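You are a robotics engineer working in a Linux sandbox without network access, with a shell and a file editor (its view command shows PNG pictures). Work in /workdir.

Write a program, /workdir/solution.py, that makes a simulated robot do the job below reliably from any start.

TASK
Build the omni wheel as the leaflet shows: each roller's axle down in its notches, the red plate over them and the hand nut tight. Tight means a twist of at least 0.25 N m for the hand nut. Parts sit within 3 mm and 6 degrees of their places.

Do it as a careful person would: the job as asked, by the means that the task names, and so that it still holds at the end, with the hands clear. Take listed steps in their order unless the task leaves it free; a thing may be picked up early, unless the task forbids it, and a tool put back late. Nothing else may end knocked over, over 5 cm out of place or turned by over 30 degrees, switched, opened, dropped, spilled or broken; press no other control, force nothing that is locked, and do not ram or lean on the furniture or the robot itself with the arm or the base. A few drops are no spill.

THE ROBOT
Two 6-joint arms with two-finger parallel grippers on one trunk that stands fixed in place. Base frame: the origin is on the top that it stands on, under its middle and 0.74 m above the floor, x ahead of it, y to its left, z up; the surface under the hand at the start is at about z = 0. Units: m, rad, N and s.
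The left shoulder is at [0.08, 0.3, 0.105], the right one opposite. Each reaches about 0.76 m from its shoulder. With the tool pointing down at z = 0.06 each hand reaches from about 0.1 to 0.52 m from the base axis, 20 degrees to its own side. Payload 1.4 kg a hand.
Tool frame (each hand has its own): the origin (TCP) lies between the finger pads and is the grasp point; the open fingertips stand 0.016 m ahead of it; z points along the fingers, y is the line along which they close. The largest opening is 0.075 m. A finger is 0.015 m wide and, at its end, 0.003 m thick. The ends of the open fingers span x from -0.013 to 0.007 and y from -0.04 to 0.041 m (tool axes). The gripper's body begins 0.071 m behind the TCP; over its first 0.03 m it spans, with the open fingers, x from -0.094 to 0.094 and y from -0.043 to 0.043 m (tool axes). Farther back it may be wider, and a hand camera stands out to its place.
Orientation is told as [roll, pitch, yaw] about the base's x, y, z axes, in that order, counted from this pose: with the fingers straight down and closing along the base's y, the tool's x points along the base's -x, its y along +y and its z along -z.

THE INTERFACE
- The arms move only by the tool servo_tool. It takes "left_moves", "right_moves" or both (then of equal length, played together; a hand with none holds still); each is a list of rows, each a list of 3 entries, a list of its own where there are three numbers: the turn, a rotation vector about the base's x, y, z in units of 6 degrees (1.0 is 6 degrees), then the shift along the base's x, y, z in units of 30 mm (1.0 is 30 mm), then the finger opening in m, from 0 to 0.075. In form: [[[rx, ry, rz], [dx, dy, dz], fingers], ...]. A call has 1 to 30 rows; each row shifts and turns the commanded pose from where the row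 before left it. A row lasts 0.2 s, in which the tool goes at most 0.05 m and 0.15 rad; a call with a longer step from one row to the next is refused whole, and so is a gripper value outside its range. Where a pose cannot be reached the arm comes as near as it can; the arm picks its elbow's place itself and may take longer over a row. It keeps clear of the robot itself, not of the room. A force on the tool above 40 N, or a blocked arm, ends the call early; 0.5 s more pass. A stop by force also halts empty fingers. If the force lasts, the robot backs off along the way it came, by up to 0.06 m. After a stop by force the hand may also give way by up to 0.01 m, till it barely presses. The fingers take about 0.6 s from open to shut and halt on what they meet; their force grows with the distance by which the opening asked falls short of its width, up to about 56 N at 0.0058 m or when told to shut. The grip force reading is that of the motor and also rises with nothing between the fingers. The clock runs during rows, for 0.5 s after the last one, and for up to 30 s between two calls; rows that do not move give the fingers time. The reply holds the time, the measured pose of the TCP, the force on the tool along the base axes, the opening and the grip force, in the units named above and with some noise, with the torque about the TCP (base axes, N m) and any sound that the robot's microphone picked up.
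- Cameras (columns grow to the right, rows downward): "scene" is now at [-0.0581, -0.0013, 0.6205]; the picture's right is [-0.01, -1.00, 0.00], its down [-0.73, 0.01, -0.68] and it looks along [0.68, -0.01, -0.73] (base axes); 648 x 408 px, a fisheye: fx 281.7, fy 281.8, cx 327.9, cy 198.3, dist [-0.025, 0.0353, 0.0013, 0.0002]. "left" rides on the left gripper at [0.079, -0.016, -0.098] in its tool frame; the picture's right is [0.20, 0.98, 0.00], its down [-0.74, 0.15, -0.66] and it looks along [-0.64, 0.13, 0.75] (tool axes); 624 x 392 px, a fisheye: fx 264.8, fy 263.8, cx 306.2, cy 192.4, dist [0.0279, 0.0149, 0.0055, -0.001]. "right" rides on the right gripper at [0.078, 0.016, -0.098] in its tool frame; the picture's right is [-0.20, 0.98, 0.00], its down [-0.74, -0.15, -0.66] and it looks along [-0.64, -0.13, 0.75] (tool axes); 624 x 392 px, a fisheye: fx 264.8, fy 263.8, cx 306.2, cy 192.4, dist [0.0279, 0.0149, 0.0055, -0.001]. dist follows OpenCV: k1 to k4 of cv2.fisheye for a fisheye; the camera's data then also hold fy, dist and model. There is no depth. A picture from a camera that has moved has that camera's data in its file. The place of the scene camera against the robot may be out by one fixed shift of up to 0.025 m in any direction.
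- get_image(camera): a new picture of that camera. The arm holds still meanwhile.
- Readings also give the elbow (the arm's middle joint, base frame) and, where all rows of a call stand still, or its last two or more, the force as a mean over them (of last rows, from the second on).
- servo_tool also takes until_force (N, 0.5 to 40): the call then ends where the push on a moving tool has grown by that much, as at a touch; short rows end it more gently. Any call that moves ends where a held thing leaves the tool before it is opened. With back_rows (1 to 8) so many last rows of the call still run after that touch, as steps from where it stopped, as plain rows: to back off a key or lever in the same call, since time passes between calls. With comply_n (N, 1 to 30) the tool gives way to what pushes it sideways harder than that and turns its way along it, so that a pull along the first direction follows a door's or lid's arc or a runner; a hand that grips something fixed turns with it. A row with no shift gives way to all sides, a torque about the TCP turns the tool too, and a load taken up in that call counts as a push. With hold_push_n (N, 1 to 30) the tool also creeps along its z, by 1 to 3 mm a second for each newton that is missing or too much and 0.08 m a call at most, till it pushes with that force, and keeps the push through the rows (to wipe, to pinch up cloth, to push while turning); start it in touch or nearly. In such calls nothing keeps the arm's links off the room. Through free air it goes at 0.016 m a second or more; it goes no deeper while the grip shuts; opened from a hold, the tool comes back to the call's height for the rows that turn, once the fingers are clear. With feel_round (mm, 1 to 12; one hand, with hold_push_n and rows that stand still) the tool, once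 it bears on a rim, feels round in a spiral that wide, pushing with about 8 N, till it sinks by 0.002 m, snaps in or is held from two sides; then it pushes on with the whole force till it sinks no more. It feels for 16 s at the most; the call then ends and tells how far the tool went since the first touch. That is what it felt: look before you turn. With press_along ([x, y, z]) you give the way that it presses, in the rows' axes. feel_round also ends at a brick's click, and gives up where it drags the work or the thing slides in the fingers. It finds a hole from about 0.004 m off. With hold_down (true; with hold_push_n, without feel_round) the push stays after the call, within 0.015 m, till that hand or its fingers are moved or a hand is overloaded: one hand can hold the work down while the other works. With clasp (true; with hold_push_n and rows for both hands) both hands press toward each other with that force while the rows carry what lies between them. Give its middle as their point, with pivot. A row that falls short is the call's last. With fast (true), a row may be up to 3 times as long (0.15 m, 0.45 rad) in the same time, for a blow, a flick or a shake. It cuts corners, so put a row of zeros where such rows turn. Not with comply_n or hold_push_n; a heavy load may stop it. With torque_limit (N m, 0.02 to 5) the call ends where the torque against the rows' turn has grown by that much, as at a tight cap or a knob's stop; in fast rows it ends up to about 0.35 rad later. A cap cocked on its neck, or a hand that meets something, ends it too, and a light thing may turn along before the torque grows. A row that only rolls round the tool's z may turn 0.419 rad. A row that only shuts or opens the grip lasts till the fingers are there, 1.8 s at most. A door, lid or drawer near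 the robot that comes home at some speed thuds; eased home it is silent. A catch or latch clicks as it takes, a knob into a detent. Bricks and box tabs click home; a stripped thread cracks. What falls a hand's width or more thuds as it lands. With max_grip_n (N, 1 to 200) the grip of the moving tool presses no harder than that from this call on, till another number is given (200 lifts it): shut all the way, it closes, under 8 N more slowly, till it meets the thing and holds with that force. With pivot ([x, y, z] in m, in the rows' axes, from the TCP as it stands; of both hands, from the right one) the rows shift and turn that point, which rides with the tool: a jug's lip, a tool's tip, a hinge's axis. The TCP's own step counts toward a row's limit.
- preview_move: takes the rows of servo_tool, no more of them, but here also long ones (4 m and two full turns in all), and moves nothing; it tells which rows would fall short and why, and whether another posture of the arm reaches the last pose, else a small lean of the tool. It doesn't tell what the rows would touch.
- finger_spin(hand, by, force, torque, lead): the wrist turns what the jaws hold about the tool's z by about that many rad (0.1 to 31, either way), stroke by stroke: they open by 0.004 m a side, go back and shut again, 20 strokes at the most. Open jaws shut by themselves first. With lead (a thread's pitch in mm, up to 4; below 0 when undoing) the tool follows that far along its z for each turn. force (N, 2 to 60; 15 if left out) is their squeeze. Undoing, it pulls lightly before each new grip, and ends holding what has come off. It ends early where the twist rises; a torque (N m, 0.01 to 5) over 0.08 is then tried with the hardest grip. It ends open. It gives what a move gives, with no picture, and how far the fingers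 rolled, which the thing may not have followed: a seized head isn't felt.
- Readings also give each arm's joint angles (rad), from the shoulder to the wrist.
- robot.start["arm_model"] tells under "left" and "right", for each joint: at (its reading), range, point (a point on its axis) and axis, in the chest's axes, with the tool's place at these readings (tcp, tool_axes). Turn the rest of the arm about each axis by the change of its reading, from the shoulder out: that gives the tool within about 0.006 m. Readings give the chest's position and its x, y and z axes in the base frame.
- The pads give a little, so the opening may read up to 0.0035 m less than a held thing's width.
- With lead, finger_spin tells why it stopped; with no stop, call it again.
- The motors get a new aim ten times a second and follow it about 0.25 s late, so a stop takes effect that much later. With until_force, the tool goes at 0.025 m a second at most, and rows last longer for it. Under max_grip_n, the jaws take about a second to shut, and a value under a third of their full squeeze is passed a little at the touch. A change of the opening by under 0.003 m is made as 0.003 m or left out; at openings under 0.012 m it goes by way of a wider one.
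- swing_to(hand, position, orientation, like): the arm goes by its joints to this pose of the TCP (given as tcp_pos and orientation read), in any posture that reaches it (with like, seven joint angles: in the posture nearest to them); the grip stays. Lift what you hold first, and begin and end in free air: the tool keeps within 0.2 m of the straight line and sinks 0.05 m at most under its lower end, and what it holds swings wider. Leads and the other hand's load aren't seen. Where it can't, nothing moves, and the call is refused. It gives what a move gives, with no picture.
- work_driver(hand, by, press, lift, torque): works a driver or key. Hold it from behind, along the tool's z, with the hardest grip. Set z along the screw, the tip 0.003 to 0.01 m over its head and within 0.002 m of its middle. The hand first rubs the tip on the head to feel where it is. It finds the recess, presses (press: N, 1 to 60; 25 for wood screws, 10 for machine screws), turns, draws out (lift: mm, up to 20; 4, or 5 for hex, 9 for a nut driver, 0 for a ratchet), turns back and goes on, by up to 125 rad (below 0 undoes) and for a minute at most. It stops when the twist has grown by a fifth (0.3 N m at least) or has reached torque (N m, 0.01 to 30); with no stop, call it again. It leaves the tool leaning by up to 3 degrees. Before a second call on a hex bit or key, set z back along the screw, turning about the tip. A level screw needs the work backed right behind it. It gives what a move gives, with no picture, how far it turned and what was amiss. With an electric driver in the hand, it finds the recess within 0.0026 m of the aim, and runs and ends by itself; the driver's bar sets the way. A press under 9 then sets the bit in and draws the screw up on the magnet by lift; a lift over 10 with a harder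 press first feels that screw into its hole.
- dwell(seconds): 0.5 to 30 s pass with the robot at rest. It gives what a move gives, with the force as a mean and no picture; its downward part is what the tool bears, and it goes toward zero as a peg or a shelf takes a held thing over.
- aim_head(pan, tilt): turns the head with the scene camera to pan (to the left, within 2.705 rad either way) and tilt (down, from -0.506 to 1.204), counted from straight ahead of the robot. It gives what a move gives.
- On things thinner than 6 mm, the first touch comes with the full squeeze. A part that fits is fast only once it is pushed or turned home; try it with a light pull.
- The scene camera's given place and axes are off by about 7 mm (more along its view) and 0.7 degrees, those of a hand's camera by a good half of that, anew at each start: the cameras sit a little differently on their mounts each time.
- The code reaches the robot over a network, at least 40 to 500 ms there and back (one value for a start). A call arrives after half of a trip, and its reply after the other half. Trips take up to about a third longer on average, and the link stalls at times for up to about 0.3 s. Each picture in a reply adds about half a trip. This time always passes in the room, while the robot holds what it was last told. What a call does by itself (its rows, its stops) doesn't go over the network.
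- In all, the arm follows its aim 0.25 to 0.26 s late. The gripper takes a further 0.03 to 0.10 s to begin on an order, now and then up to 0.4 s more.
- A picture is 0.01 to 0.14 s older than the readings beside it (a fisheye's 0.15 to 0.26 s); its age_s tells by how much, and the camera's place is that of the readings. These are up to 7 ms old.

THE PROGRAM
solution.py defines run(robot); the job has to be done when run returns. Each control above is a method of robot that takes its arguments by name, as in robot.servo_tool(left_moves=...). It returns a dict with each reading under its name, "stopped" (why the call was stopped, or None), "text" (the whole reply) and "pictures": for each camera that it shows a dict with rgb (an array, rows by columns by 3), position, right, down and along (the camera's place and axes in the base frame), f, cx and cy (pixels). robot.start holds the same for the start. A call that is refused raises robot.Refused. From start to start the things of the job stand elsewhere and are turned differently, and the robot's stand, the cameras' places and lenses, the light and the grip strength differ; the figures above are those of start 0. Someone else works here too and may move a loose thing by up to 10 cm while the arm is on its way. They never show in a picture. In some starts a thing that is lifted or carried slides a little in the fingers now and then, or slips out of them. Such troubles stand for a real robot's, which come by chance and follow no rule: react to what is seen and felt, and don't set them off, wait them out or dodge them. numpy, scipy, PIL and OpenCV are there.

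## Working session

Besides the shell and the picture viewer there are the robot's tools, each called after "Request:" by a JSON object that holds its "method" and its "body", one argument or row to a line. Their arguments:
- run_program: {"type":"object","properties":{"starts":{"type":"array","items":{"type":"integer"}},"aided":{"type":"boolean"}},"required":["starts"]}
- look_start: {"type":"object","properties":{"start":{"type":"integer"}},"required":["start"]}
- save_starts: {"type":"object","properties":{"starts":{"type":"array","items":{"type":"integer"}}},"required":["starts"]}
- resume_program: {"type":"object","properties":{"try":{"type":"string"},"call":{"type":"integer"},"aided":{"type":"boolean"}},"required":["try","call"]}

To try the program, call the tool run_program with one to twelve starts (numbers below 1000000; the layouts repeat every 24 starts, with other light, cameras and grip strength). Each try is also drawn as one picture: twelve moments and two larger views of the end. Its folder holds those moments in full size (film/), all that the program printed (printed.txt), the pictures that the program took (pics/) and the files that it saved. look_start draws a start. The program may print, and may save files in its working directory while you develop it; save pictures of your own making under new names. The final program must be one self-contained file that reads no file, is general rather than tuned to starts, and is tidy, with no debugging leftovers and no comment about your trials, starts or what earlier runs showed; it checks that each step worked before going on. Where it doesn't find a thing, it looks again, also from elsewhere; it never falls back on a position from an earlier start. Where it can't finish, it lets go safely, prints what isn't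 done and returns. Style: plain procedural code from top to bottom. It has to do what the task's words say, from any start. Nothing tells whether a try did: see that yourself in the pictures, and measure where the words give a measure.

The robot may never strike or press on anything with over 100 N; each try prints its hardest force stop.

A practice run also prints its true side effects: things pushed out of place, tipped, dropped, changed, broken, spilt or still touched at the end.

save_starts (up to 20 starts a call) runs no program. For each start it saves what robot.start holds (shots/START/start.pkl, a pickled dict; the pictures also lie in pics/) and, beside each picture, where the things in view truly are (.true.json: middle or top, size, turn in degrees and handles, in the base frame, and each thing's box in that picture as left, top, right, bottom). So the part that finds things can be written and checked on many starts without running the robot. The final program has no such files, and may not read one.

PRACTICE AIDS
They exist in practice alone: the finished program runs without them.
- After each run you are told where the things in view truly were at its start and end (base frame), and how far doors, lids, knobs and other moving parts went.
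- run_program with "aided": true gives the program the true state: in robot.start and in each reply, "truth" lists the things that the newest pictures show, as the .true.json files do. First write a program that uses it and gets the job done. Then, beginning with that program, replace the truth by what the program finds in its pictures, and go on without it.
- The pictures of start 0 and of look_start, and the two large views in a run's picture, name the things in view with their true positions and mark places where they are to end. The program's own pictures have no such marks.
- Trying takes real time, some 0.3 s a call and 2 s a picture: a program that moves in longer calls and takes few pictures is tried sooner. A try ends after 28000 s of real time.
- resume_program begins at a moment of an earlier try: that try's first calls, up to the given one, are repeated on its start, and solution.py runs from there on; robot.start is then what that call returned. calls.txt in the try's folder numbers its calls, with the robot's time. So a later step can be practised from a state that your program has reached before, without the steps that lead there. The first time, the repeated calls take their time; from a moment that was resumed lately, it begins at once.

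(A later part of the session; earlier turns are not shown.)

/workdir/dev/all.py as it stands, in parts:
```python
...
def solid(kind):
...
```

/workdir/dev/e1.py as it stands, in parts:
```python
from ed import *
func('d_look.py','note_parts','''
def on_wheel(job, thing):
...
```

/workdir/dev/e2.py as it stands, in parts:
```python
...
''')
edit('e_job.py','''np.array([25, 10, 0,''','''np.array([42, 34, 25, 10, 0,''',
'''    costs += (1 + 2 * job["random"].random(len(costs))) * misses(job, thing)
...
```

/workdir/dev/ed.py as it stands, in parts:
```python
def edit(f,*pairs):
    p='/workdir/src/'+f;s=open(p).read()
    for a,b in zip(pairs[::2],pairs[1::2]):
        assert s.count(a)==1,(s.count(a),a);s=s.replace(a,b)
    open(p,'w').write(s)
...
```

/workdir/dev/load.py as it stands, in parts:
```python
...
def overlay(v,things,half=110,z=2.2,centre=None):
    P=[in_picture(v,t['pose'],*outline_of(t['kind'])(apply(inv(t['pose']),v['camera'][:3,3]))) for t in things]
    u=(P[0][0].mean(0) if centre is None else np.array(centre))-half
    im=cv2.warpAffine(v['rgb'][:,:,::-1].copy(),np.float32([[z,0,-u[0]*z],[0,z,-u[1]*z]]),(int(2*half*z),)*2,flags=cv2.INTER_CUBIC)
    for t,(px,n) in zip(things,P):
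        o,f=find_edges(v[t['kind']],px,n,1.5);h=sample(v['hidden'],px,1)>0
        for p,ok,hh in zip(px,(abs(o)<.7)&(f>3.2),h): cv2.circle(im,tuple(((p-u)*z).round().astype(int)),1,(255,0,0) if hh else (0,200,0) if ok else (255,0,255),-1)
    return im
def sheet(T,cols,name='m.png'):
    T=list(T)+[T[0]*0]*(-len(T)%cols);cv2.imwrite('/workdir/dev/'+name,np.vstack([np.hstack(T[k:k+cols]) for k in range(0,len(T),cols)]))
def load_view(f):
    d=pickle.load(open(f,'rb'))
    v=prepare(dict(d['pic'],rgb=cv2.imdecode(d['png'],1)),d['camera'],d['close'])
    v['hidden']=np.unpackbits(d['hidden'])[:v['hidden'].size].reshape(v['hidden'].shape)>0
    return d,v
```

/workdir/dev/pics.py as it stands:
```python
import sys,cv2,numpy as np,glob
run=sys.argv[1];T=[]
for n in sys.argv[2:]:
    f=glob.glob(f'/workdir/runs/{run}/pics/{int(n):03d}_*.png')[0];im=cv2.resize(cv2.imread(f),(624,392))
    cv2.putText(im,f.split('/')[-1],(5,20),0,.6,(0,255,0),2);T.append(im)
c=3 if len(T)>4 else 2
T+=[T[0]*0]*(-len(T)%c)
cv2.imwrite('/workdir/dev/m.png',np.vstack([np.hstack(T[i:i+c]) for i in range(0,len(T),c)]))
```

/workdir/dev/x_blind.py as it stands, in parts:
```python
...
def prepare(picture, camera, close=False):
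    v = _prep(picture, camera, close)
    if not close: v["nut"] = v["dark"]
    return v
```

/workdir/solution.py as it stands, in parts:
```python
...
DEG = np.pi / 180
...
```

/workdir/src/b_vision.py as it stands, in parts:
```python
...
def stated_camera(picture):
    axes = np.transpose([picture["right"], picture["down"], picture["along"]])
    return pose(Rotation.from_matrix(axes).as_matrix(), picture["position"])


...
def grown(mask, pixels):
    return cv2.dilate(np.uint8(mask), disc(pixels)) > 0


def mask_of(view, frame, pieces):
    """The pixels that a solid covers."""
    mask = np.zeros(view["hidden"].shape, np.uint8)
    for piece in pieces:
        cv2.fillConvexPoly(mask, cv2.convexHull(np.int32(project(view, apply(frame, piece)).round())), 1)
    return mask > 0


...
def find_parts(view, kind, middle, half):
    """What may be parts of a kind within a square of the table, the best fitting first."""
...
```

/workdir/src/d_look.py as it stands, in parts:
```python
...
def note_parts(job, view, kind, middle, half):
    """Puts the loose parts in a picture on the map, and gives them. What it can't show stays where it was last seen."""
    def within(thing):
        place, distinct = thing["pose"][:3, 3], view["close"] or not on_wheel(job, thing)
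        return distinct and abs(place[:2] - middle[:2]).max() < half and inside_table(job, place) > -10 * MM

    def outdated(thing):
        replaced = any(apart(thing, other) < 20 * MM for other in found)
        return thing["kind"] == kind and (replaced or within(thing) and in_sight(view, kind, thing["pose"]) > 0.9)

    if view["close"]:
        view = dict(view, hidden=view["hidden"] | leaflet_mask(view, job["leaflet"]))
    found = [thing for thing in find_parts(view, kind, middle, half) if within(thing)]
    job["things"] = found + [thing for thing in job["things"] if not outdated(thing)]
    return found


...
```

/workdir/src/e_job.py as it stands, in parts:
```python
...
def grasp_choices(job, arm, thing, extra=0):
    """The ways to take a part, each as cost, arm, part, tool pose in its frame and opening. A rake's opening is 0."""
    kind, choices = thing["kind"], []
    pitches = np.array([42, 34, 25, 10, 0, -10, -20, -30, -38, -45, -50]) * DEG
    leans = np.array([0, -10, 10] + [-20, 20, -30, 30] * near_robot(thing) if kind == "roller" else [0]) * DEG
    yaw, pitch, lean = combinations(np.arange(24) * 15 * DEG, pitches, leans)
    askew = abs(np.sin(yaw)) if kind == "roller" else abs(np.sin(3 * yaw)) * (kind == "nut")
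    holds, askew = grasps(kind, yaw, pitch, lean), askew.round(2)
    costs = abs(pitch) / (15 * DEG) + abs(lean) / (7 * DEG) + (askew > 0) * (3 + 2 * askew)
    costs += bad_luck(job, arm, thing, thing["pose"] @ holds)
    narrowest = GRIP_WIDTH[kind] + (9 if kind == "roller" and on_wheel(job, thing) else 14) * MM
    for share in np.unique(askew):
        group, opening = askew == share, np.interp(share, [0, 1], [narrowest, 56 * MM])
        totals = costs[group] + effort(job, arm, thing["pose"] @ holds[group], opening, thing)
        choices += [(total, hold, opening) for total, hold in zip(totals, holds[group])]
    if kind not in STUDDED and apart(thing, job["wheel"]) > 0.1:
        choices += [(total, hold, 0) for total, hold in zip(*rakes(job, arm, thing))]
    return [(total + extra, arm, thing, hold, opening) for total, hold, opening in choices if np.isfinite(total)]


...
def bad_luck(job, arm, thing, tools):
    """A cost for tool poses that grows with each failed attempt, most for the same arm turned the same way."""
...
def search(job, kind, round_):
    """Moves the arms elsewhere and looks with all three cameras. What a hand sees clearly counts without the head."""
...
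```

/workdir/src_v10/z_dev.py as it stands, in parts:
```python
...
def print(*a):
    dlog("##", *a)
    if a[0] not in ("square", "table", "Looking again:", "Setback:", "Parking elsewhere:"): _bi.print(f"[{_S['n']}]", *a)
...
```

Request:
{"method": "run_program", "body": {
  "starts": [193]
}}

```text
start 193: the program ran to its end; ended at 2261 s after 834 calls; force stops 0; side effects: none; picture: runs/044_start193/film.png
truly, at the start (base frame, m): omni wheel hub middle [0.331, -0.255, 0.026], turned 37.0 degrees; rubber roller middle [0.195, -0.333, 0.012], turned 37.0 degrees; rubber roller middle [0.128, 0.072, 0.012], turned 158.0 degrees; rubber roller middle [0.307, -0.101, 0.012], turned -22.0 degrees; rubber roller middle [0.246, -0.047, 0.012], turned -67.0 degrees; rubber roller middle [0.154, -0.246, 0.012], turned -138.0 degrees; rubber roller middle [0.406, -0.18, 0.012], turned -25.0 degrees; rubber roller middle [0.268, -0.498, 0.012], turned 73.0 degrees; rubber roller middle [0.41, -0.507, 0.012], turned 26.0 degrees; clamp plate middle [0.652, -0.438, 0.009], turned 117.0 degrees; hand nut middle [0.088, -0.014, 0.009], turned 125.0 degrees; leaflet middle [0.483, -0.05, 0.133], turned -46.0 degrees; roller rack middle [0.473, -0.397, 0.004], turned -45.0 degrees; roller rack middle [0.169, -0.093, 0.004], turned -45.0 degrees
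truly, at the end (base frame, m): omni wheel hub middle [0.338, -0.259, 0.026], turned -158.0 degrees; rubber roller middle [0.392, -0.282, 0.014], turned -113.0 degrees; rubber roller middle [0.284, -0.281, 0.014], turned -68.0 degrees; rubber roller middle [0.392, -0.238, 0.014], turned 112.0 degrees; rubber roller middle [0.36, -0.313, 0.014], turned 22.0 degrees; rubber roller middle [0.285, -0.236, 0.014], turned 67.0 degrees; rubber roller middle [0.315, -0.312, 0.014], turned 157.0 degrees; rubber roller middle [0.361, -0.206, 0.014], turned -24.0 degrees; rubber roller middle [0.317, -0.206, 0.014], turned -158.0 degrees; clamp plate middle [0.338, -0.259, 0.026], turned -68.0 degrees; hand nut middle [0.338, -0.259, 0.044], turned -98.0 degrees; roller rack middle [0.168, -0.091, 0.004], turned -45.0 degrees; roller rack middle [0.473, -0.397, 0.004], turned -45.0 degrees; leaflet middle [0.483, -0.05, 0.133], turned -46.0 degrees
[834] The wheel is built; the nut took 0.48 N m.
```

```bash
cd /workdir; f=runs/044_start193/dbg.txt; n=$(grep -n "MARK nut" $f | head -1 | cut -d: -f1); tail -n +$n $f | grep -v " learn wheel\| line " | grep "MARK\|survey\|grasp\|learn nut\|held\|put\|down\|missing" | cut -c1-210 | head -70
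```

```text
[295] MARK nut 841
[296] survey w1.00[ 332. -255.] n0.42[ 129. -324.]
[302] survey w1.00[ 332. -255.] n0.42[ 129. -324.]
[308] survey w1.00[ 332. -255.] n0.54[ 192. -563.] n0.53[ 110. -514.] n0.46[  92. -483.] n0.57[282.  43.] n0.42[ 129. -324.]
[308] grasp right nut [282.4  42.8   8.6  20.1   1.8  56. ] 18.1 [120.   0.  34.]
[308] grasp right nut [282.4  42.8   8.6  20.1   1.8  56. ] 9.3 [120.   0.  34.]
[311] missing nut [282.4  42.8   8.6  20.1   1.8  56. ]
[314] survey w1.00[ 332. -255.] n0.57[ 88. -12.] n0.54[ 192. -563.] n0.53[ 110. -514.] n0.46[  92. -483.] n0.42[ 129. -324.]
[321] MARK nut 957
[322] survey w0.94[ 332. -255.] n0.66[ 360. -334.] n0.54[ 192. -563.] n0.53[ 110. -514.] n0.46[  92. -483.] n0.42[ 129. -324.]
[328] survey w0.94[ 332. -255.] n0.66[ 360. -334.] n0.54[ 192. -563.] n0.53[ 110. -514.] n0.46[  92. -483.] n0.42[ 129. -324.]
[334] survey w0.94[ 332. -255.] n0.54[ 195. -553.] n0.54[ 119. -473.] n0.47[ 307. -449.] n0.66[ 360. -334.] n0.42[ 129. -324.]
[339] survey w0.94[ 332. -255.] n0.50[296.  18.] n0.43[316.  32.] n0.54[ 195. -553.] n0.47[ 307. -449.] n0.66[ 360. -334.] n0.42[ 129. -324.]
[341] grasp right nut [ 195.  -552.7   35.    -4.8  -16.7   60. ] 9.5 [-120.    0.    0.]
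[343] grasp right nut [ 195.  -552.7   35.    -4.8  -16.7   60. ] 0.4 [-120.    0.    0.]
[345] missing nut [ 195.  -552.7   35.    -4.8  -16.7   60. ]
[346] survey w0.94[ 332. -255.] n0.50[296.  18.] n0.43[316.  32.] n0.66[ 360. -334.] n0.42[ 129. -324.]
[352] MARK nut 1096
[353] survey w0.99[ 332. -254.] n0.50[296.  18.] n0.43[316.  32.] n0.66[ 360. -334.] n0.42[ 129. -324.]
[360] survey w0.99[ 332. -254.] n0.50[296.  18.] n0.43[316.  32.] n0.66[ 360. -334.] n0.42[ 129. -324.]
[366] survey w0.99[ 332. -254.] n0.53[ 266. -630.] n0.46[310.  28.] n0.66[ 360. -334.] n0.42[ 129. -324.]
[371] survey w0.99[ 332. -254.] n0.48[289.  31.] n0.53[ 266. -630.] n0.46[310.  28.] n0.66[ 360. -334.] n0.42[ 129. -324.]
[371] grasp right nut [ 266.3 -630.2   42.4   -3.4    5.4   13.4] 9.6 [-0.  0.  0.]
[371] grasp right nut [ 266.3 -630.2   42.4   -3.4    5.4   13.4] 0.4 [-0.  0.  0.]
[373] missing nut [ 266.3 -630.2   42.4   -3.4    5.4   13.4]
[374] survey w0.99[ 332. -254.] n0.40[ 493. -769.] n0.48[289.  31.] n0.46[310.  28.] n0.66[ 360. -334.] n0.42[ 129. -324.]
[381] MARK nut 1239
[382] survey w0.99[ 332. -255.] n0.40[ 493. -769.] n0.48[289.  31.] n0.46[310.  28.] n0.66[ 360. -334.] n0.42[ 129. -324.]
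[388] survey w0.99[ 332. -255.] n0.48[289.  31.] n0.46[310.  28.] n0.66[ 360. -334.] n0.42[ 129. -324.]
[394] survey w0.99[ 332. -255.] n0.55[ 131. -535.] n0.46[ 103. -506.] n0.44[  92. -490.] n0.52[292.  24.] n0.66[ 360. -334.] n0.42[ 129. -324.]
[399] survey w0.99[ 332. -255.] n0.55[ 131. -535.] n0.46[ 103. -506.] n0.44[  92. -490.] n0.66[ 360. -334.] n0.42[ 129. -324.]
[401] grasp right nut [ 131.3 -534.9    0.7   -8.2   -7.4   57.7] 9.4 [180.   0.   0.]
[403] grasp right nut [ 131.3 -534.9    0.7   -8.2   -7.4   57.7] 0.4 [180.   0.   0.]
[406] missing nut [ 131.3 -534.9    0.7   -8.2   -7.4   57.7]
[409] survey w0.99[ 332. -255.] n0.46[ 103. -506.] n0.44[  92. -490.] n0.66[ 360. -334.] n0.42[ 129. -324.]
[416] MARK nut 1375
[417] survey w0.94[ 331. -254.] n0.46[ 103. -506.] n0.44[  92. -490.] n0.66[ 360. -334.] n0.42[ 129. -324.]
[424] survey w0.94[ 331. -254.] n0.46[ 103. -506.] n0.44[  92. -490.] n0.66[ 360. -334.] n0.42[ 129. -324.]
[430] survey w0.94[ 331. -254.] n0.50[ 126. -530.] n0.66[ 360. -334.] n0.42[ 129. -324.]
[435] survey w0.94[ 331. -254.] n0.50[ 126. -530.] n0.66[ 360. -334.] n0.42[ 129. -324.]
[442] survey w0.94[ 331. -254.] n0.66[ 360. -334.] n0.42[ 129. -324.]
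[448] survey w0.94[ 331. -254.] n0.55[ 269. -646.] n0.49[ 200. -566.] n0.56[ 414. -102.] n0.45[277.   7.] n0.44[  2. -38.] n0.66[ 360. -334.] n0.42[ 129. -324.]
[450] grasp right nut [ 74.4 -37.2  -0.1  -5.1  -1.5   1.6] 11.3 [120.   0. -50.]
[452] grasp right nut [ 74.4 -37.2  -0.1  -5.1  -1.5   1.6] 6.1 [120.   0. -50.]
[455] learn nut fit 0.97 seen 1.00 sur 9906 miss [15.1 30.2  2.9  1.9  0.5 -0. ] err [ 0.8 -0.7  1.3 -0.2 -1.4  2.6] at [ 84.5 -11.8   1.1   0.4   0.1   5.1] 
[457] grasp right nut [ 84.5 -11.8   1.1   0.4   0.1   5.1] 11.4 [-45.   0.  42.]
[460] learn nut fit 0.69 seen 1.00 sur 1 miss [-1.  -3.5  1.3  0.1  0.8  0.5] err [ 0.6 -0.8  1.  -0.3 -1.6  2.6] at [ 84.9 -12.6   1.2   0.5   0.1   5.3] 
[464] learn nut fit 0.61 seen 1.00 sur 0 miss [ 0.2 -0.   1.7 -0.  -0.2  0.4] err [ 0.7 -0.8  1.  -0.3 -1.7  2.6] at [ 85.1 -12.5   1.4   0.4   0.1   5.5] 
[466] ## Setback: the fingers don't get down beside the nut
[469] survey w0.94[ 331. -254.] n0.55[ 269. -646.] n0.49[ 200. -566.] n0.56[ 414. -102.] n0.45[277.   7.] n0.44[  2. -38.] n0.66[ 360. -334.] n0.42[ 129. -324.]
[476] MARK nut 1636
[477] survey w0.99[ 332. -256.] n0.55[ 269. -646.] n0.49[ 200. -566.] n0.56[ 414. -102.] n0.45[277.   7.] n0.44[  2. -38.] n0.66[ 360. -334.] n0.42[ 129. -324.]
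[484] survey w0.99[ 332. -256.] n0.55[ 269. -646.] n0.49[ 200. -566.] n0.56[ 414. -102.] n0.45[277.   7.] n0.44[  2. -38.] n0.66[ 360. -334.] n0.42[ 129. -324.]
[490] survey w0.99[ 332. -256.] n0.44[ 508. -546.] n0.51[ 268. -630.] n0.42[ 199. -577.] n0.56[ 414. -102.] n0.45[277.   7.] n0.44[  2. -38.] n0.66[ 360. -334.] n0.42[ 129. -324.]
[495] survey w0.99[ 332. -256.] n0.44[ 508. -546.] n0.51[ 268. -630.] n0.42[ 199. -577.] n0.56[ 414. -102.] n0.45[277.   7.] n0.44[  2. -38.] n0.66[ 360. -334.] n0.42[ 129. -324.]
[495] grasp right nut [ 413.7 -102.    10.5    7.8    3.3   -1.9] 48.1 [-34.3  34.2 -21.4]
[495] grasp right nut [ 413.7 -102.    10.5    7.8    3.3   -1.9] 39.1 [-34.3  34.2 -21.4]
[497] missing nut [ 413.7 -102.    10.5    7.8    3.3   -1.9]
[499] survey w0.99[ 332. -256.] n0.44[ 508. -546.] n0.51[ 268. -630.] n0.42[ 199. -577.] n0.45[277.   7.] n0.44[  2. -38.] n0.66[ 360. -334.] n0.42[ 129. -324.]
[506] MARK nut 1768
[507] survey w0.98[ 332. -256.] n0.44[ 508. -546.] n0.51[ 268. -630.] n0.42[ 199. -577.] n0.45[277.   7.] n0.44[  2. -38.] n0.66[ 360. -334.] n0.42[ 129. -324.]
[514] survey w0.98[ 332. -256.] n0.51[ 268. -630.] n0.42[ 199. -577.] n0.45[277.   7.] n0.44[  2. -38.] n0.66[ 360. -334.] n0.42[ 129. -324.]
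[520] survey w0.98[ 332. -256.] n0.55[ 268. -642.] n0.52[ 198. -563.] n0.41[285.  47.] n0.45[277.   7.] n0.44[  2. -38.] n0.66[ 360. -334.] n0.42[ 129. -324.]
[525] survey w0.98[ 332. -256.] n0.45[297.  20.] n0.55[ 268. -642.] n0.52[ 198. -563.] n0.45[277.   7.] n0.44[  2. -38.] n0.66[ 360. -334.] n0.42[ 129. -324.]
[533] survey w0.98[ 332. -256.] n0.41[ 120. -525.] n0.45[297.  20.] n0.55[ 268. -642.] n0.45[277.   7.] n0.44[  2. -38.] n0.66[ 360. -334.] n0.42[ 129. -324.]
[533] grasp right nut [276.7   6.6  12.1   2.    1.   11.7] 14.2 [ 60.   0. -20.]
[533] grasp right nut [276.7   6.6  12.1   2.    1.   11.7] 4.2 [ 60.   0. -20.]
[536] missing nut [276.7   6.6  12.1   2.    1.   11.7]
[539] survey w0.98[ 332. -256.] n0.41[ 120. -525.] n0.45[297.  20.] n0.55[ 268. -642.] n0.44[  2. -38.] n0.66[ 360. -334.] n0.42[ 129. -324.]
[545] MARK nut 1937
```

```bash
cd /workdir; f=runs/044_start193/dbg.txt; awk -F'[][]' '$2>=457 && $2<=468' $f | grep -v survey | cut -c1-220; echo ...; awk -F'[][]' '$2>545' $f | grep "grasp\|learn nut\|held\|put\|down\|##\|room" | cut -c1-150 | head -40; ls runs/044_start193/v | awk -F_ '($1>=318&&$1<=322)||($1>=455&&$1<=466)' | tr '\n' ' '; cd dev; python - <<'E'
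from load import *
T=[]
for n in ('0455','0460','0464'):
    d,v=load_view(glob.glob(f'../runs/044_start193/v/{n}_*')[0]);T.append(overlay(v,d['things'],100,2))
d,v=load_view(glob.glob('../runs/044_start193/v/0321_learn*')[0])
F=find_parts(v,'nut',np.array([.332,-.255,0]),.09);print([(f['fit'],f['seen'],f['pose'][:3,3]*1000) for f in F]);T.append(overlay(v,F or d['things'],100,2))
sheet(T,4)
E
```

```text
[457]   > preview 2.321 rad; another posture of the arm reaches the last pose)
[457] grasp right nut [ 84.5 -11.8   1.1   0.4   0.1   5.1] 11.4 [-45.   0.  42.]
[458]   > servo r 30 [ 68.9 -19.3  46.6]  t 1109.6 [153.4 -83.9 115.2] F [-0.5, -0.7, 0.9] Tz 0.04 w 0.054 
[459]   > servo r 10 [-49.3  62.7 -40.7]  t 1112.4 [102.8 -20.7  73. ] F [0.0, -0.5, -0.9] Tz 0.02 w 0.054 
[459] lag [-0.3 -0.4 -0.4] [-0.4  0.5 -0.2]
[460] learn nut fit 0.69 seen 1.00 sur 1 miss [-1.  -3.5  1.3  0.1  0.8  0.5] err [ 0.6 -0.8  1.  -0.3 -1.6  2.6] at [ 84.9 -12.6   1.2   0.5   0.1   5.3] 
[461]   > preview every row is in reach
[462]   > preview every row is in reach
[463]   > servo r 8 [ -8.    3.4 -25.8]  t 1117.4 [ 96.3 -14.7  49.7] F [0.9, -0.6, 1.8] Tz 0.04 w 0.054 
[463] lag [1.2 2.2 2.1] [ 0.3 -0.2  0.1]
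[464] learn nut fit 0.61 seen 1.00 sur 0 miss [ 0.2 -0.   1.7 -0.  -0.2  0.4] err [ 0.7 -0.8  1.  -0.3 -1.7  2.6] at [ 85.1 -12.5   1.4   0.4   0.1   5.5] 
[465]   > servo r 10 [ -6.2   4.9 -20.3]  t 1121.8 [91.1 -9.8 35.2] F [-0.9, -2.8, 6.9] Tz -0.04 w 0.054 
[465] lag [2.1 2.1 7.8] [ 0.5 -0.2 -0.4]
[466] ## Setback: the fingers don't get down beside the nut
[467]   > preview every row is in reach
[468]   > servo r 15 [ 25.1 -16.2  82.9]  t 1126.5 [113.1 -28.1 107. ] F [-0.7, 0.0, -0.9] Tz -0.01 w 0.054 
[468] lag [-1.  -0.1 -3.8] [-0.4  0.1  0.2]
...
[565] grasp right nut [ 115.5 -484.5   27.3    6.7  -10.9    8.3] 9.5 [-120.    0.    0.]
[567] grasp right nut [ 115.5 -484.5   27.3    6.7  -10.9    8.3] 0.4 [-120.    0.    0.]
[571] ## Setback: the nut is not where it was last seen
[579] room 0 230.0
[598] grasp right nut [279.4   9.8  27.1   9.7   7.2   2.1] 15.5 [ -0.   0. -20.]
[598] grasp right nut [279.4   9.8  27.1   9.7   7.2   2.1] 7.3 [ -0.   0. -20.]
[600] ## Setback: the nut is not where it was last seen
[608] room 0 230.0
[642] grasp right nut [ 74.2 -36.8   0.3  -4.5  -1.2   1.2] 11.6 [120.   0. -50.]
[644] grasp right nut [ 74.2 -36.8   0.3  -4.5  -1.2   1.2] 6.3 [120.   0. -50.]
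[647] learn nut fit 0.98 seen 1.00 sur 9966 miss [14.4 27.8  2.2  1.8  0.9 -0. ] err [ 1.3 -0.7  1.1  0.1 -1.4  2.5] at [ 82.1 -15.3   0.5   0.4   0.1
[649] grasp right nut [ 82.1 -15.3   0.5   0.4   0.1   5.5] 13.8 [120.   0. -50.]
[651] learn nut fit 0.93 seen 1.00 sur 1 miss [ 0.8 -1.2  1.1  0.7  0.7 -0.5] err [ 1.3 -0.7  1.2  0.1 -1.5  2.5] at [ 82.9 -16.    0.7   0.5   0.2   
[655] learn nut fit 0.87 seen 1.00 sur 1 miss [-0.9 -0.7  0.6  0.8  0.7  1.3] err [ 1.3 -0.7  1.1  0.3 -1.6  2.5] at [ 83.  -16.3   0.7   0.6   0.3   
[660] held nut fit 0.98/1.00 seen 0.72 [ 6.6  0.2 17.7] axis [-43.6  -0.3 -37.2] was [ 7.7  2.5 18.6] at [ 97.8 -35.1  42.6] 
[660] put right [ 280. -380.    0.    0.    0.  -60.] 2.3
[663] down [ 282.9 -380.2   -2.2    0.5   -0.6  -60.1]
[667] grasp right nut [ 283.8 -382.5    0.5   -0.     0.    43.8] 8.1 [-0.  0.  0.]
[667] grasp right nut [ 283.8 -382.5    0.5   -0.     0.    43.8] 0.4 [-0.  0.  0.]
[669] learn nut fit 0.96 seen 1.00 sur 8805 miss [-1.3 -0.1 -3.3 -0.1  1.   0. ] err [ 1.2 -0.3  0.9  0.3 -1.6  2.5] at [ 281.8 -384.2   -0.3   -0.   
[671] learn nut fit 0.87 seen 1.00 sur 1 miss [ 1.  -0.1 -1.7  0.1  1.6 -0.3] err [ 1.3 -0.1  0.8  0.2 -1.6  2.5] at [ 282.  -384.1   -0.4   -0.1    0
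[676] held nut fit 0.96/1.00 seen 0.50 [-4.3 -0.1 20.8] axis [ -2.1  -0.3 -57.3] was [-3.6  1.3 20.1] at [ 282.6 -384.3   45.8] 
[678] held nut fit 0.79/1.00 seen 0.50 [-1.7 -0.1 18.3] axis [ -5.7   0.5 -57. ] was [-4.3 -0.1 20.8] at [ 336.2 -258.6   81.8] 
[680] held nut fit 0.96/1.00 seen 0.50 [-4.3 -0.1 20.7] axis [ -1.5   0.5 -57.3] was [-1.7 -0.1 18.3] at [ 331.8 -254.1   58.7] 
[682] held nut fit 0.93/1.00 seen 0.50 [-4.4 -0.2 20.8] axis [ -1.4   0.5 -57.3] was [-4.3 -0.1 20.7] at [ 332.  -257.9   59.2] 
[834] ## The wheel is built; the nut took 0.48 N m.
0318_learn.pkl 0321_learn.pkl 0321_nut.pkl 0322_survey.pkl 0455_learn.pkl 0460_learn.pkl 0464_learn.pkl [(np.float64(0.6506024096385542), np.float64(0.503030303030303), array([ 360.2, -334.1,   -8.1])), (np.float64(0.45967741935483875), np.float64(1.0), array([ 285.7, -370.4,   27.2]))]
```

View /workdir/dev/m.png

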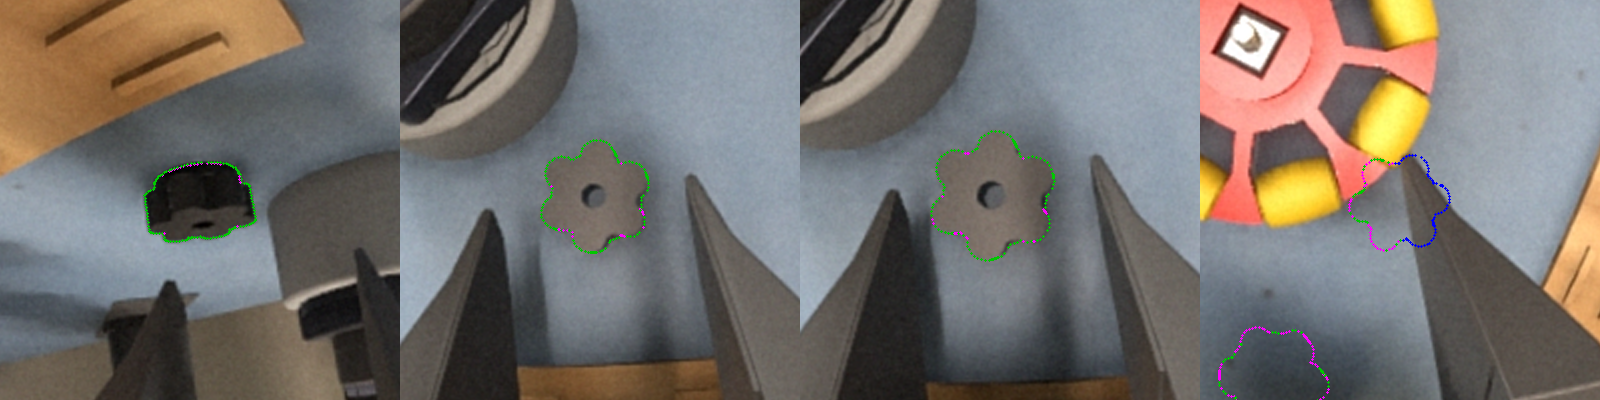

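```bash
cd /workdir/dev; cat > t_blue.py <<'E'
from load import *
from multiprocessing import Pool
cv2.setNumThreads(1)
def stats(v,P):
    c=mask_of(v,P,solid('nut'));i=c&~v['hidden'];a=grown(c,5)&~grown(c,1)&~v['hidden']
    if min(i.sum(),a.sum())<12: return None
    b=-v['warm']/(v['bright']+10)
    return v['blue'][i].mean(),np.median(b[i])/np.percentile(b,97)
def one(f):
    d=pickle.load(open(f,'rb'));tag=f.split('_')[-1][:-4]
    if not d.get('things') or d['things'][0]['kind']!='nut': return []
    d,v=load_view(f);s=stats(v,d['things'][0]['pose'])
    return [(tag,*s,f)] if s and d['things'][0]['fit']>.6 else []
def false(n):
    from t_ng import pic
    p=pic('044_start193',n);v=prepare(p,stated_camera(p),True)
    return [('false',*stats(v,t['pose']),n) for t in find_parts(v,'nut',np.array(p['position']),.25) if norm(t['pose'][:2,3]-(.088,-.014))>.05]
def head(d):
    v=prepare(d['pic'],d['camera']);t=[t for t in d['truth'] if t['name'].endswith('nut')][0]
    return [('head',*stats(v,f['pose']),d['run']) for f in find_parts(v,'nut',np.array(t['centre']),.02)[:1]]
if __name__=='__main__':
    fs=[f for k in('learn','held') for f in glob.glob(f'/workdir/runs/0[234]*/v/*_{k}.pkl') if f>'/workdir/runs/022']
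    P=Pool(2)
    ns=[int(f.split('/')[-1].split('_')[0]) for f in glob.glob('/workdir/runs/044_start193/pics/*t.png')]
    R=sum(P.map(one,fs),[])+sum(P.map(head,pickle.load(open('heads.pkl','rb'))),[])+sum(P.map(false,[n for n in ns if 300<n<400]),[])
    np.set_printoptions(precision=2)
    for tag in sorted({r[0] for r in R}):
        A=np.array([r[1:3] for r in R if r[0]==tag]);print(tag,len(A),np.percentile(A[:,0],[0,10,25,50,75,95,99,100]),np.percentile(A[:,1],[0,10,25,50,75,95,99,100]))
E
time OMP_NUM_THREADS=1 python t_blue.py 2>&1 | tail; sed -n 1,34p ../src/c_motion.py; sed -n 64,100p ../src/c_motion.py
```

```text
/workdir/dev/t_blue.py:8: RuntimeWarning: divide by zero encountered in scalar divide
  return v['blue'][i].mean(),np.median(b[i])/np.percentile(b,97)
numpy/lib/_function_base_impl.py:4671: RuntimeWarning: invalid value encountered in subtract
  diff_b_a = subtract(b, a)
false 171 [0.   0.   0.   0.01 0.04 0.48 0.8  0.86] [-7.86 -3.51 -1.3  -0.95 -0.42   nan   nan   nan]
head 119 [0.   0.07 0.14 0.24 0.33 0.46 0.52 0.53] [-1.4  -0.55 -0.2   0.02  0.27  0.49  0.56  0.64]
held 137 [0.   0.01 0.01 0.03 0.04 0.13 0.26 0.3 ] [-1.5  -0.93 -0.67 -0.38 -0.11  0.07  0.21  0.47]
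learn 145 [0.   0.02 0.05 0.1  0.15 0.18 0.22 1.  ] [-1.06 -0.75 -0.49 -0.26  0.    0.31  0.39  0.81]
# ---------------------------------------------------------------- keeping clear of things

def true_joints(arm):
    return joints_for(arm["stated"], arm["read"]) + arm["errors"]


def tool_of(arm):
    return link_frames(arm, true_joints(arm))[-1]


def reachable(arm, joints, spare=0.0):
    read = joints - arm["errors"]
    return np.all((read > JOINT_LOW + spare) & (read < JOINT_HIGH - spare), axis=-1)


def arm_balls(arm, joints, opening):
    """Balls that cover an arm and what it holds: their middles for each row of joint angles, and their radii."""
    upper = [[0, 0, z, 50] for z in (150, 210, 264)]
    fore = [[x, 0, 60, 48] for x in (50, 115, 180, 245)]
    wrist = [[0, 0, -74, 48], [60, 0, -66, 46]]
    finger = np.array([[2.5, 1.5, 13.5, 2.5], [-4, 1.5, 13.5, 2.5], [1, 2.5, 4, 4], [-10, 2.5, 4, 4], [-1, 3, -10, 6],
                       [-19, 3, -10, 6], [-4, 6, -27, 9], [-31, 6, -27, 9], [-8, 11, -50, 14], [-40, 11, -50, 14]])
    finger[:, 1] += opening / 2 / MM
    hand = [*finger, *finger * (1, -1, 1, 1), *([x, y, -87, 24] for x in (-76, -44, -12) for y in (-30, 0, 30)),
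            [-44, 0, -120, 40], [45, -16 * arm["side"], -106, 17], [86, -16 * arm["side"], -106, 20]]
    if arm["held"]:
        cloud = np.vstack(solid(arm["held"]["kind"]))
        corners = cloud[np.argmax(cloud @ prism(circle(1)[1::3], -1, 1).T, axis=0)]
        hand += [[*corner / MM, 1] for corner in apply(arm["held"]["pose"], corners)]
    groups = [np.array(group) * MM for group in (upper, fore, wrist, hand)]
    middles = [apply(frames, group[:, :3]) for frames, group in zip(link_frames(arm, joints), groups)]
    return np.concatenate(middles, axis=-2), np.vstack(groups)[:, 3]


def clearance(job, arm, joints, opening, skip=None):
    """For each row of joint angles, the arm's distance from the nearest obstacle and from the table."""
    middles, radii = arm_balls(arm, joints, opening)
    across, back, up = np.moveaxis(apply(inv(job["leaflet"]), middles), -1, 0)
    before = (up * LEAFLET[1] - back * LEAFLET[2]) / norm(LEAFLET[1:])
    gaps = outside(abs(across) - LEAFLET[0], np.maximum(before, up - LEAFLET[2]), back - 0.195)
    gaps = np.minimum(gaps, job["edges"][1][0] - middles @ job["edges"][0][0])
    x, y, z = np.moveaxis(np.float32(middles), -1, 0)
    base_x, base_y, _ = abs(arm["stated"]["base"])
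    gaps = np.minimum(gaps, outside(abs(x - base_x) - 0.04, abs(abs(y) - base_y) - 0.108, z - 0.075))  # the arms' feet
    for at_x, at_y, at_z, radius, half in obstacles(job, arm, skip):
        gaps = np.minimum(gaps, outside(np.hypot(x - at_x, y - at_y) - radius, abs(z - at_z) - half))
    return (gaps - radii).min(axis=-1), (z - radii).min(axis=-1)


def backed(tool, distance):
    """A tool pose drawn back, halfway between straight up and along its fingers."""
    return pose(at=distance * unit(Z - tool[..., :3, 2])) @ tool


def effort(job, arm, tools, opening, skip=None):
    """How awkward each of some tool poses is to get to from above; infinite where it can't be done."""
    low, high = joints_for(arm, tools), joints_for(arm, backed(tools, HOVER))
    possible = reachable(arm, low, 0.06) & reachable(arm, high, 0.06)
    costs = np.full(len(tools), np.inf)
    if possible.any():
        low, high = low[possible], high[possible]
        gap, height = clearance(job, arm, low, opening, skip)
        gap = np.minimum(gap, clearance(job, arm, high, opening, skip)[0])
        cramped = 6 * np.maximum(1 - gap / (15 * MM), 0) ** 2 + 0.5 * np.maximum(1 - gap / (50 * MM), 0)
        strained = np.sum([~reachable(arm, low, spare) for spare in (0.1, 0.15, 0.2, 0.3)], axis=0) / 2
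        strained += 10 * np.maximum(-0.7 - np.minimum(low, high)[:, 2], 0)  # a stretched arm sways
        way = 0.15 * norm(high - true_joints(arm), axis=1)
        costs[possible] = np.where((gap > -3 * MM) & (height > -2 * MM), cramped + strained + way, np.inf)
    return costs


real	0m55.138s
user	1m37.461s
sys	0m2.300s
```

```bash
cd /workdir; python - <<'E'
import glob,re,collections
C=collections.Counter()
for f in sorted(glob.glob('runs/0[234]*/dbg.txt')):
    if f<'runs/022': continue
    last=None
    for l in open(f):
        m=re.search(r'grasp (\w+) (\w+) .*\[([^\]]*)\]\s*$',l)
        if m:
            try: last=(m[2],float(m[3].split()[-1]),l[:6])
            except: last=None
        elif last and (' held ' in l or '## Setback' in l):
            res='held' if ' held ' in l else l.split('Setback:')[1].strip()[:40]
            if last[1]>=24: C[last[0],round(last[1]),res]+=1
            if "get down" in res: print(f,last)
            last=None
for k in sorted(C): print(k,C[k])
E
cd dev; python pics.py 044_start193 464 466
```

```text
runs/023_start19/dbg.txt ('roller', 0.0, '[232] ')
runs/023_start4/dbg.txt ('roller', 0.0, '[102] ')
runs/023_start4/dbg.txt ('nut', -38.0, '[359] ')
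runs/023_start4/dbg.txt ('nut', -38.0, '[393] ')
runs/023_start6/dbg.txt ('roller', 0.0, '[414] ')
runs/044_start193/dbg.txt ('nut', 42.0, '[457] ')
('nut', 25, 'held') 1
('nut', 25, 'the nut is not where it was last seen') 4
('nut', 34, 'the nut is not where it was last seen') 2
('nut', 34, 'the right arm fell short by 15 mm') 1
('nut', 42, "the fingers don't get down beside the nu") 1
('roller', 25, 'held') 15
('roller', 34, 'held') 2Traceback (most recent call last):
  File "/workdir/dev/pics.py", line 4, in <module>
    f=glob.glob(f'/workdir/runs/{run}/pics/{int(n):03d}_*.png')[0];im=cv2.resize(cv2.imread(f),(624,392))
      ~~~~~~~~~~~~~~~~~~~~~~~~~~~~~~~~~~~~~~~~~~~~~~~~~~~~~~~~~^^^
IndexError: list index out of range
```

View /workdir/dev/m.png

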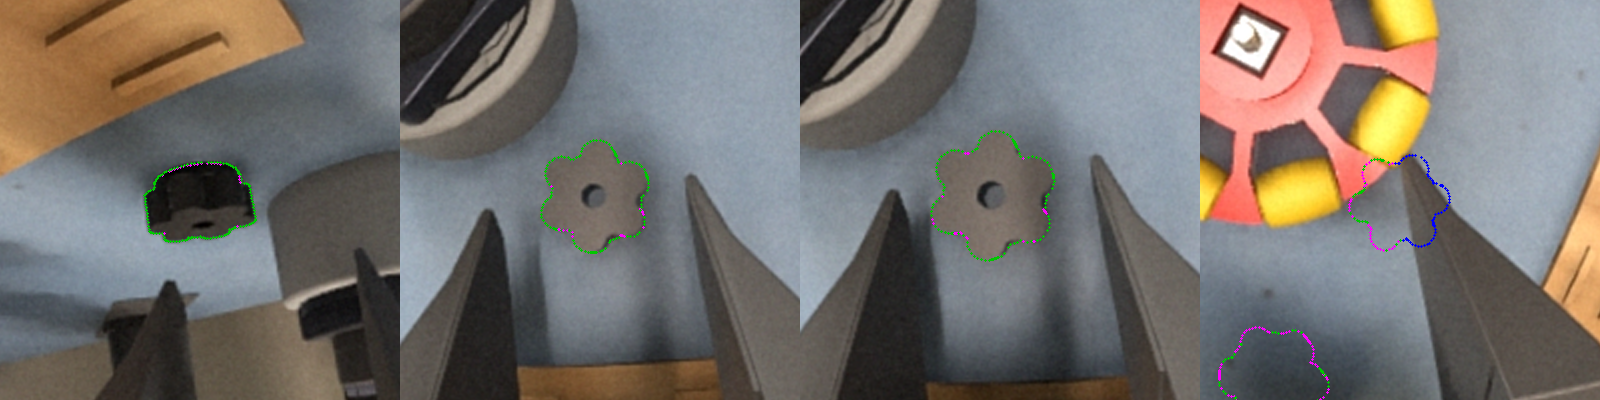

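```bash
cd /workdir/dev; python - <<'E'
from ed import *
edit('e_job.py','''    costs += bad_luck(job, arm, thing, thing["pose"] @ holds)
''','''    costs += 5 * (pitch > 40 * DEG) + bad_luck(job, arm, thing, thing["pose"] @ holds)
''')
edit('d_look.py','''Puts the loose parts in a picture on the map, and gives them. What it can't show stays where it was last seen.''','''Maps the loose parts in a picture, and gives them. What it can't show stays where it was last seen.''')
E
cd ..; ./clean.sh; awk 'length>120' solution.py | wc -l; grep -c "debug\|DBG" solution.py; diff sol_clean_043.py solution.py; cp solution.py sol_clean_045.py; cp -r src src_v11
```

```text
 1626 10983 83152 solution.py
0
0
268c268
<     view = dict(picture, camera=camera, close=close, warm=red - blue, hub=(low + red) / 2, nut=low - 1.5 * high,
---
>     view = dict(picture, camera=camera, close=close, warm=red - blue, hub=(low + red) / 2, dark=low - 1.5 * high,
270a271,272
>     cooled = rgb * np.float32([0.85, 0.92, 1])  # a glinting nut is hardly darker than the table, but warmer
>     view["nut"] = cooled.min(axis=2) - 1.5 * cooled.max(axis=2)
863c865
<     """Brings the map of loose parts up to date. What a picture can't show stays where it was last seen."""
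---
>     """Maps the loose parts in a picture, and gives them. What it can't show stays where it was last seen."""
875a878
>     return found
916c919
<         fingers = fit_outline(view, "nut", lambda _: edges, tool_of(arm), [6 * MM] * 3 + [0.2 * DEG] * 3,
---
>         fingers = fit_outline(view, "dark", lambda _: edges, tool_of(arm), [6 * MM] * 3 + [0.2 * DEG] * 3,
1053c1056
<     nut = max((fit_outline(view, "nut", outline_of("nut"), guess, spread, (8, 5, 3, 2, 1.5))
---
>     nut = max((fit_outline(view, "dark", outline_of("nut"), guess, spread, (8, 5, 3, 2, 1.5))
1127c1130
<     costs += bad_luck(job, arm, thing, thing["pose"] @ holds)
---
>     costs += 5 * (pitch > 40 * DEG) + bad_luck(job, arm, thing, thing["pose"] @ holds)
1270c1273,1274
<     """Moves the arms elsewhere, so that all three cameras see other parts of the table."""
---
>     """Moves the arms elsewhere and looks with all three cameras. What a hand sees clearly counts without the head."""
>     seen = []
1276c1280,1285
<             note_parts(job, view, kind, tool_of(arm)[:3, 3], 0.25)
---
>             seen += note_parts(job, view, kind, tool_of(arm)[:3, 3], 0.25)
>     survey(job)
>     for thing in seen:
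>         mapped = any(believable(other) and apart(thing, other) < 45 * MM for other in job["things"])
>         if thing["fit"] > 0.78 and not mapped:
>             job["things"].append(thing)
1280a1290
>     survey(job)
1282d1291
<         survey(job)
1522a1532
>     survey(job)
1524d1533
<         survey(job)
```

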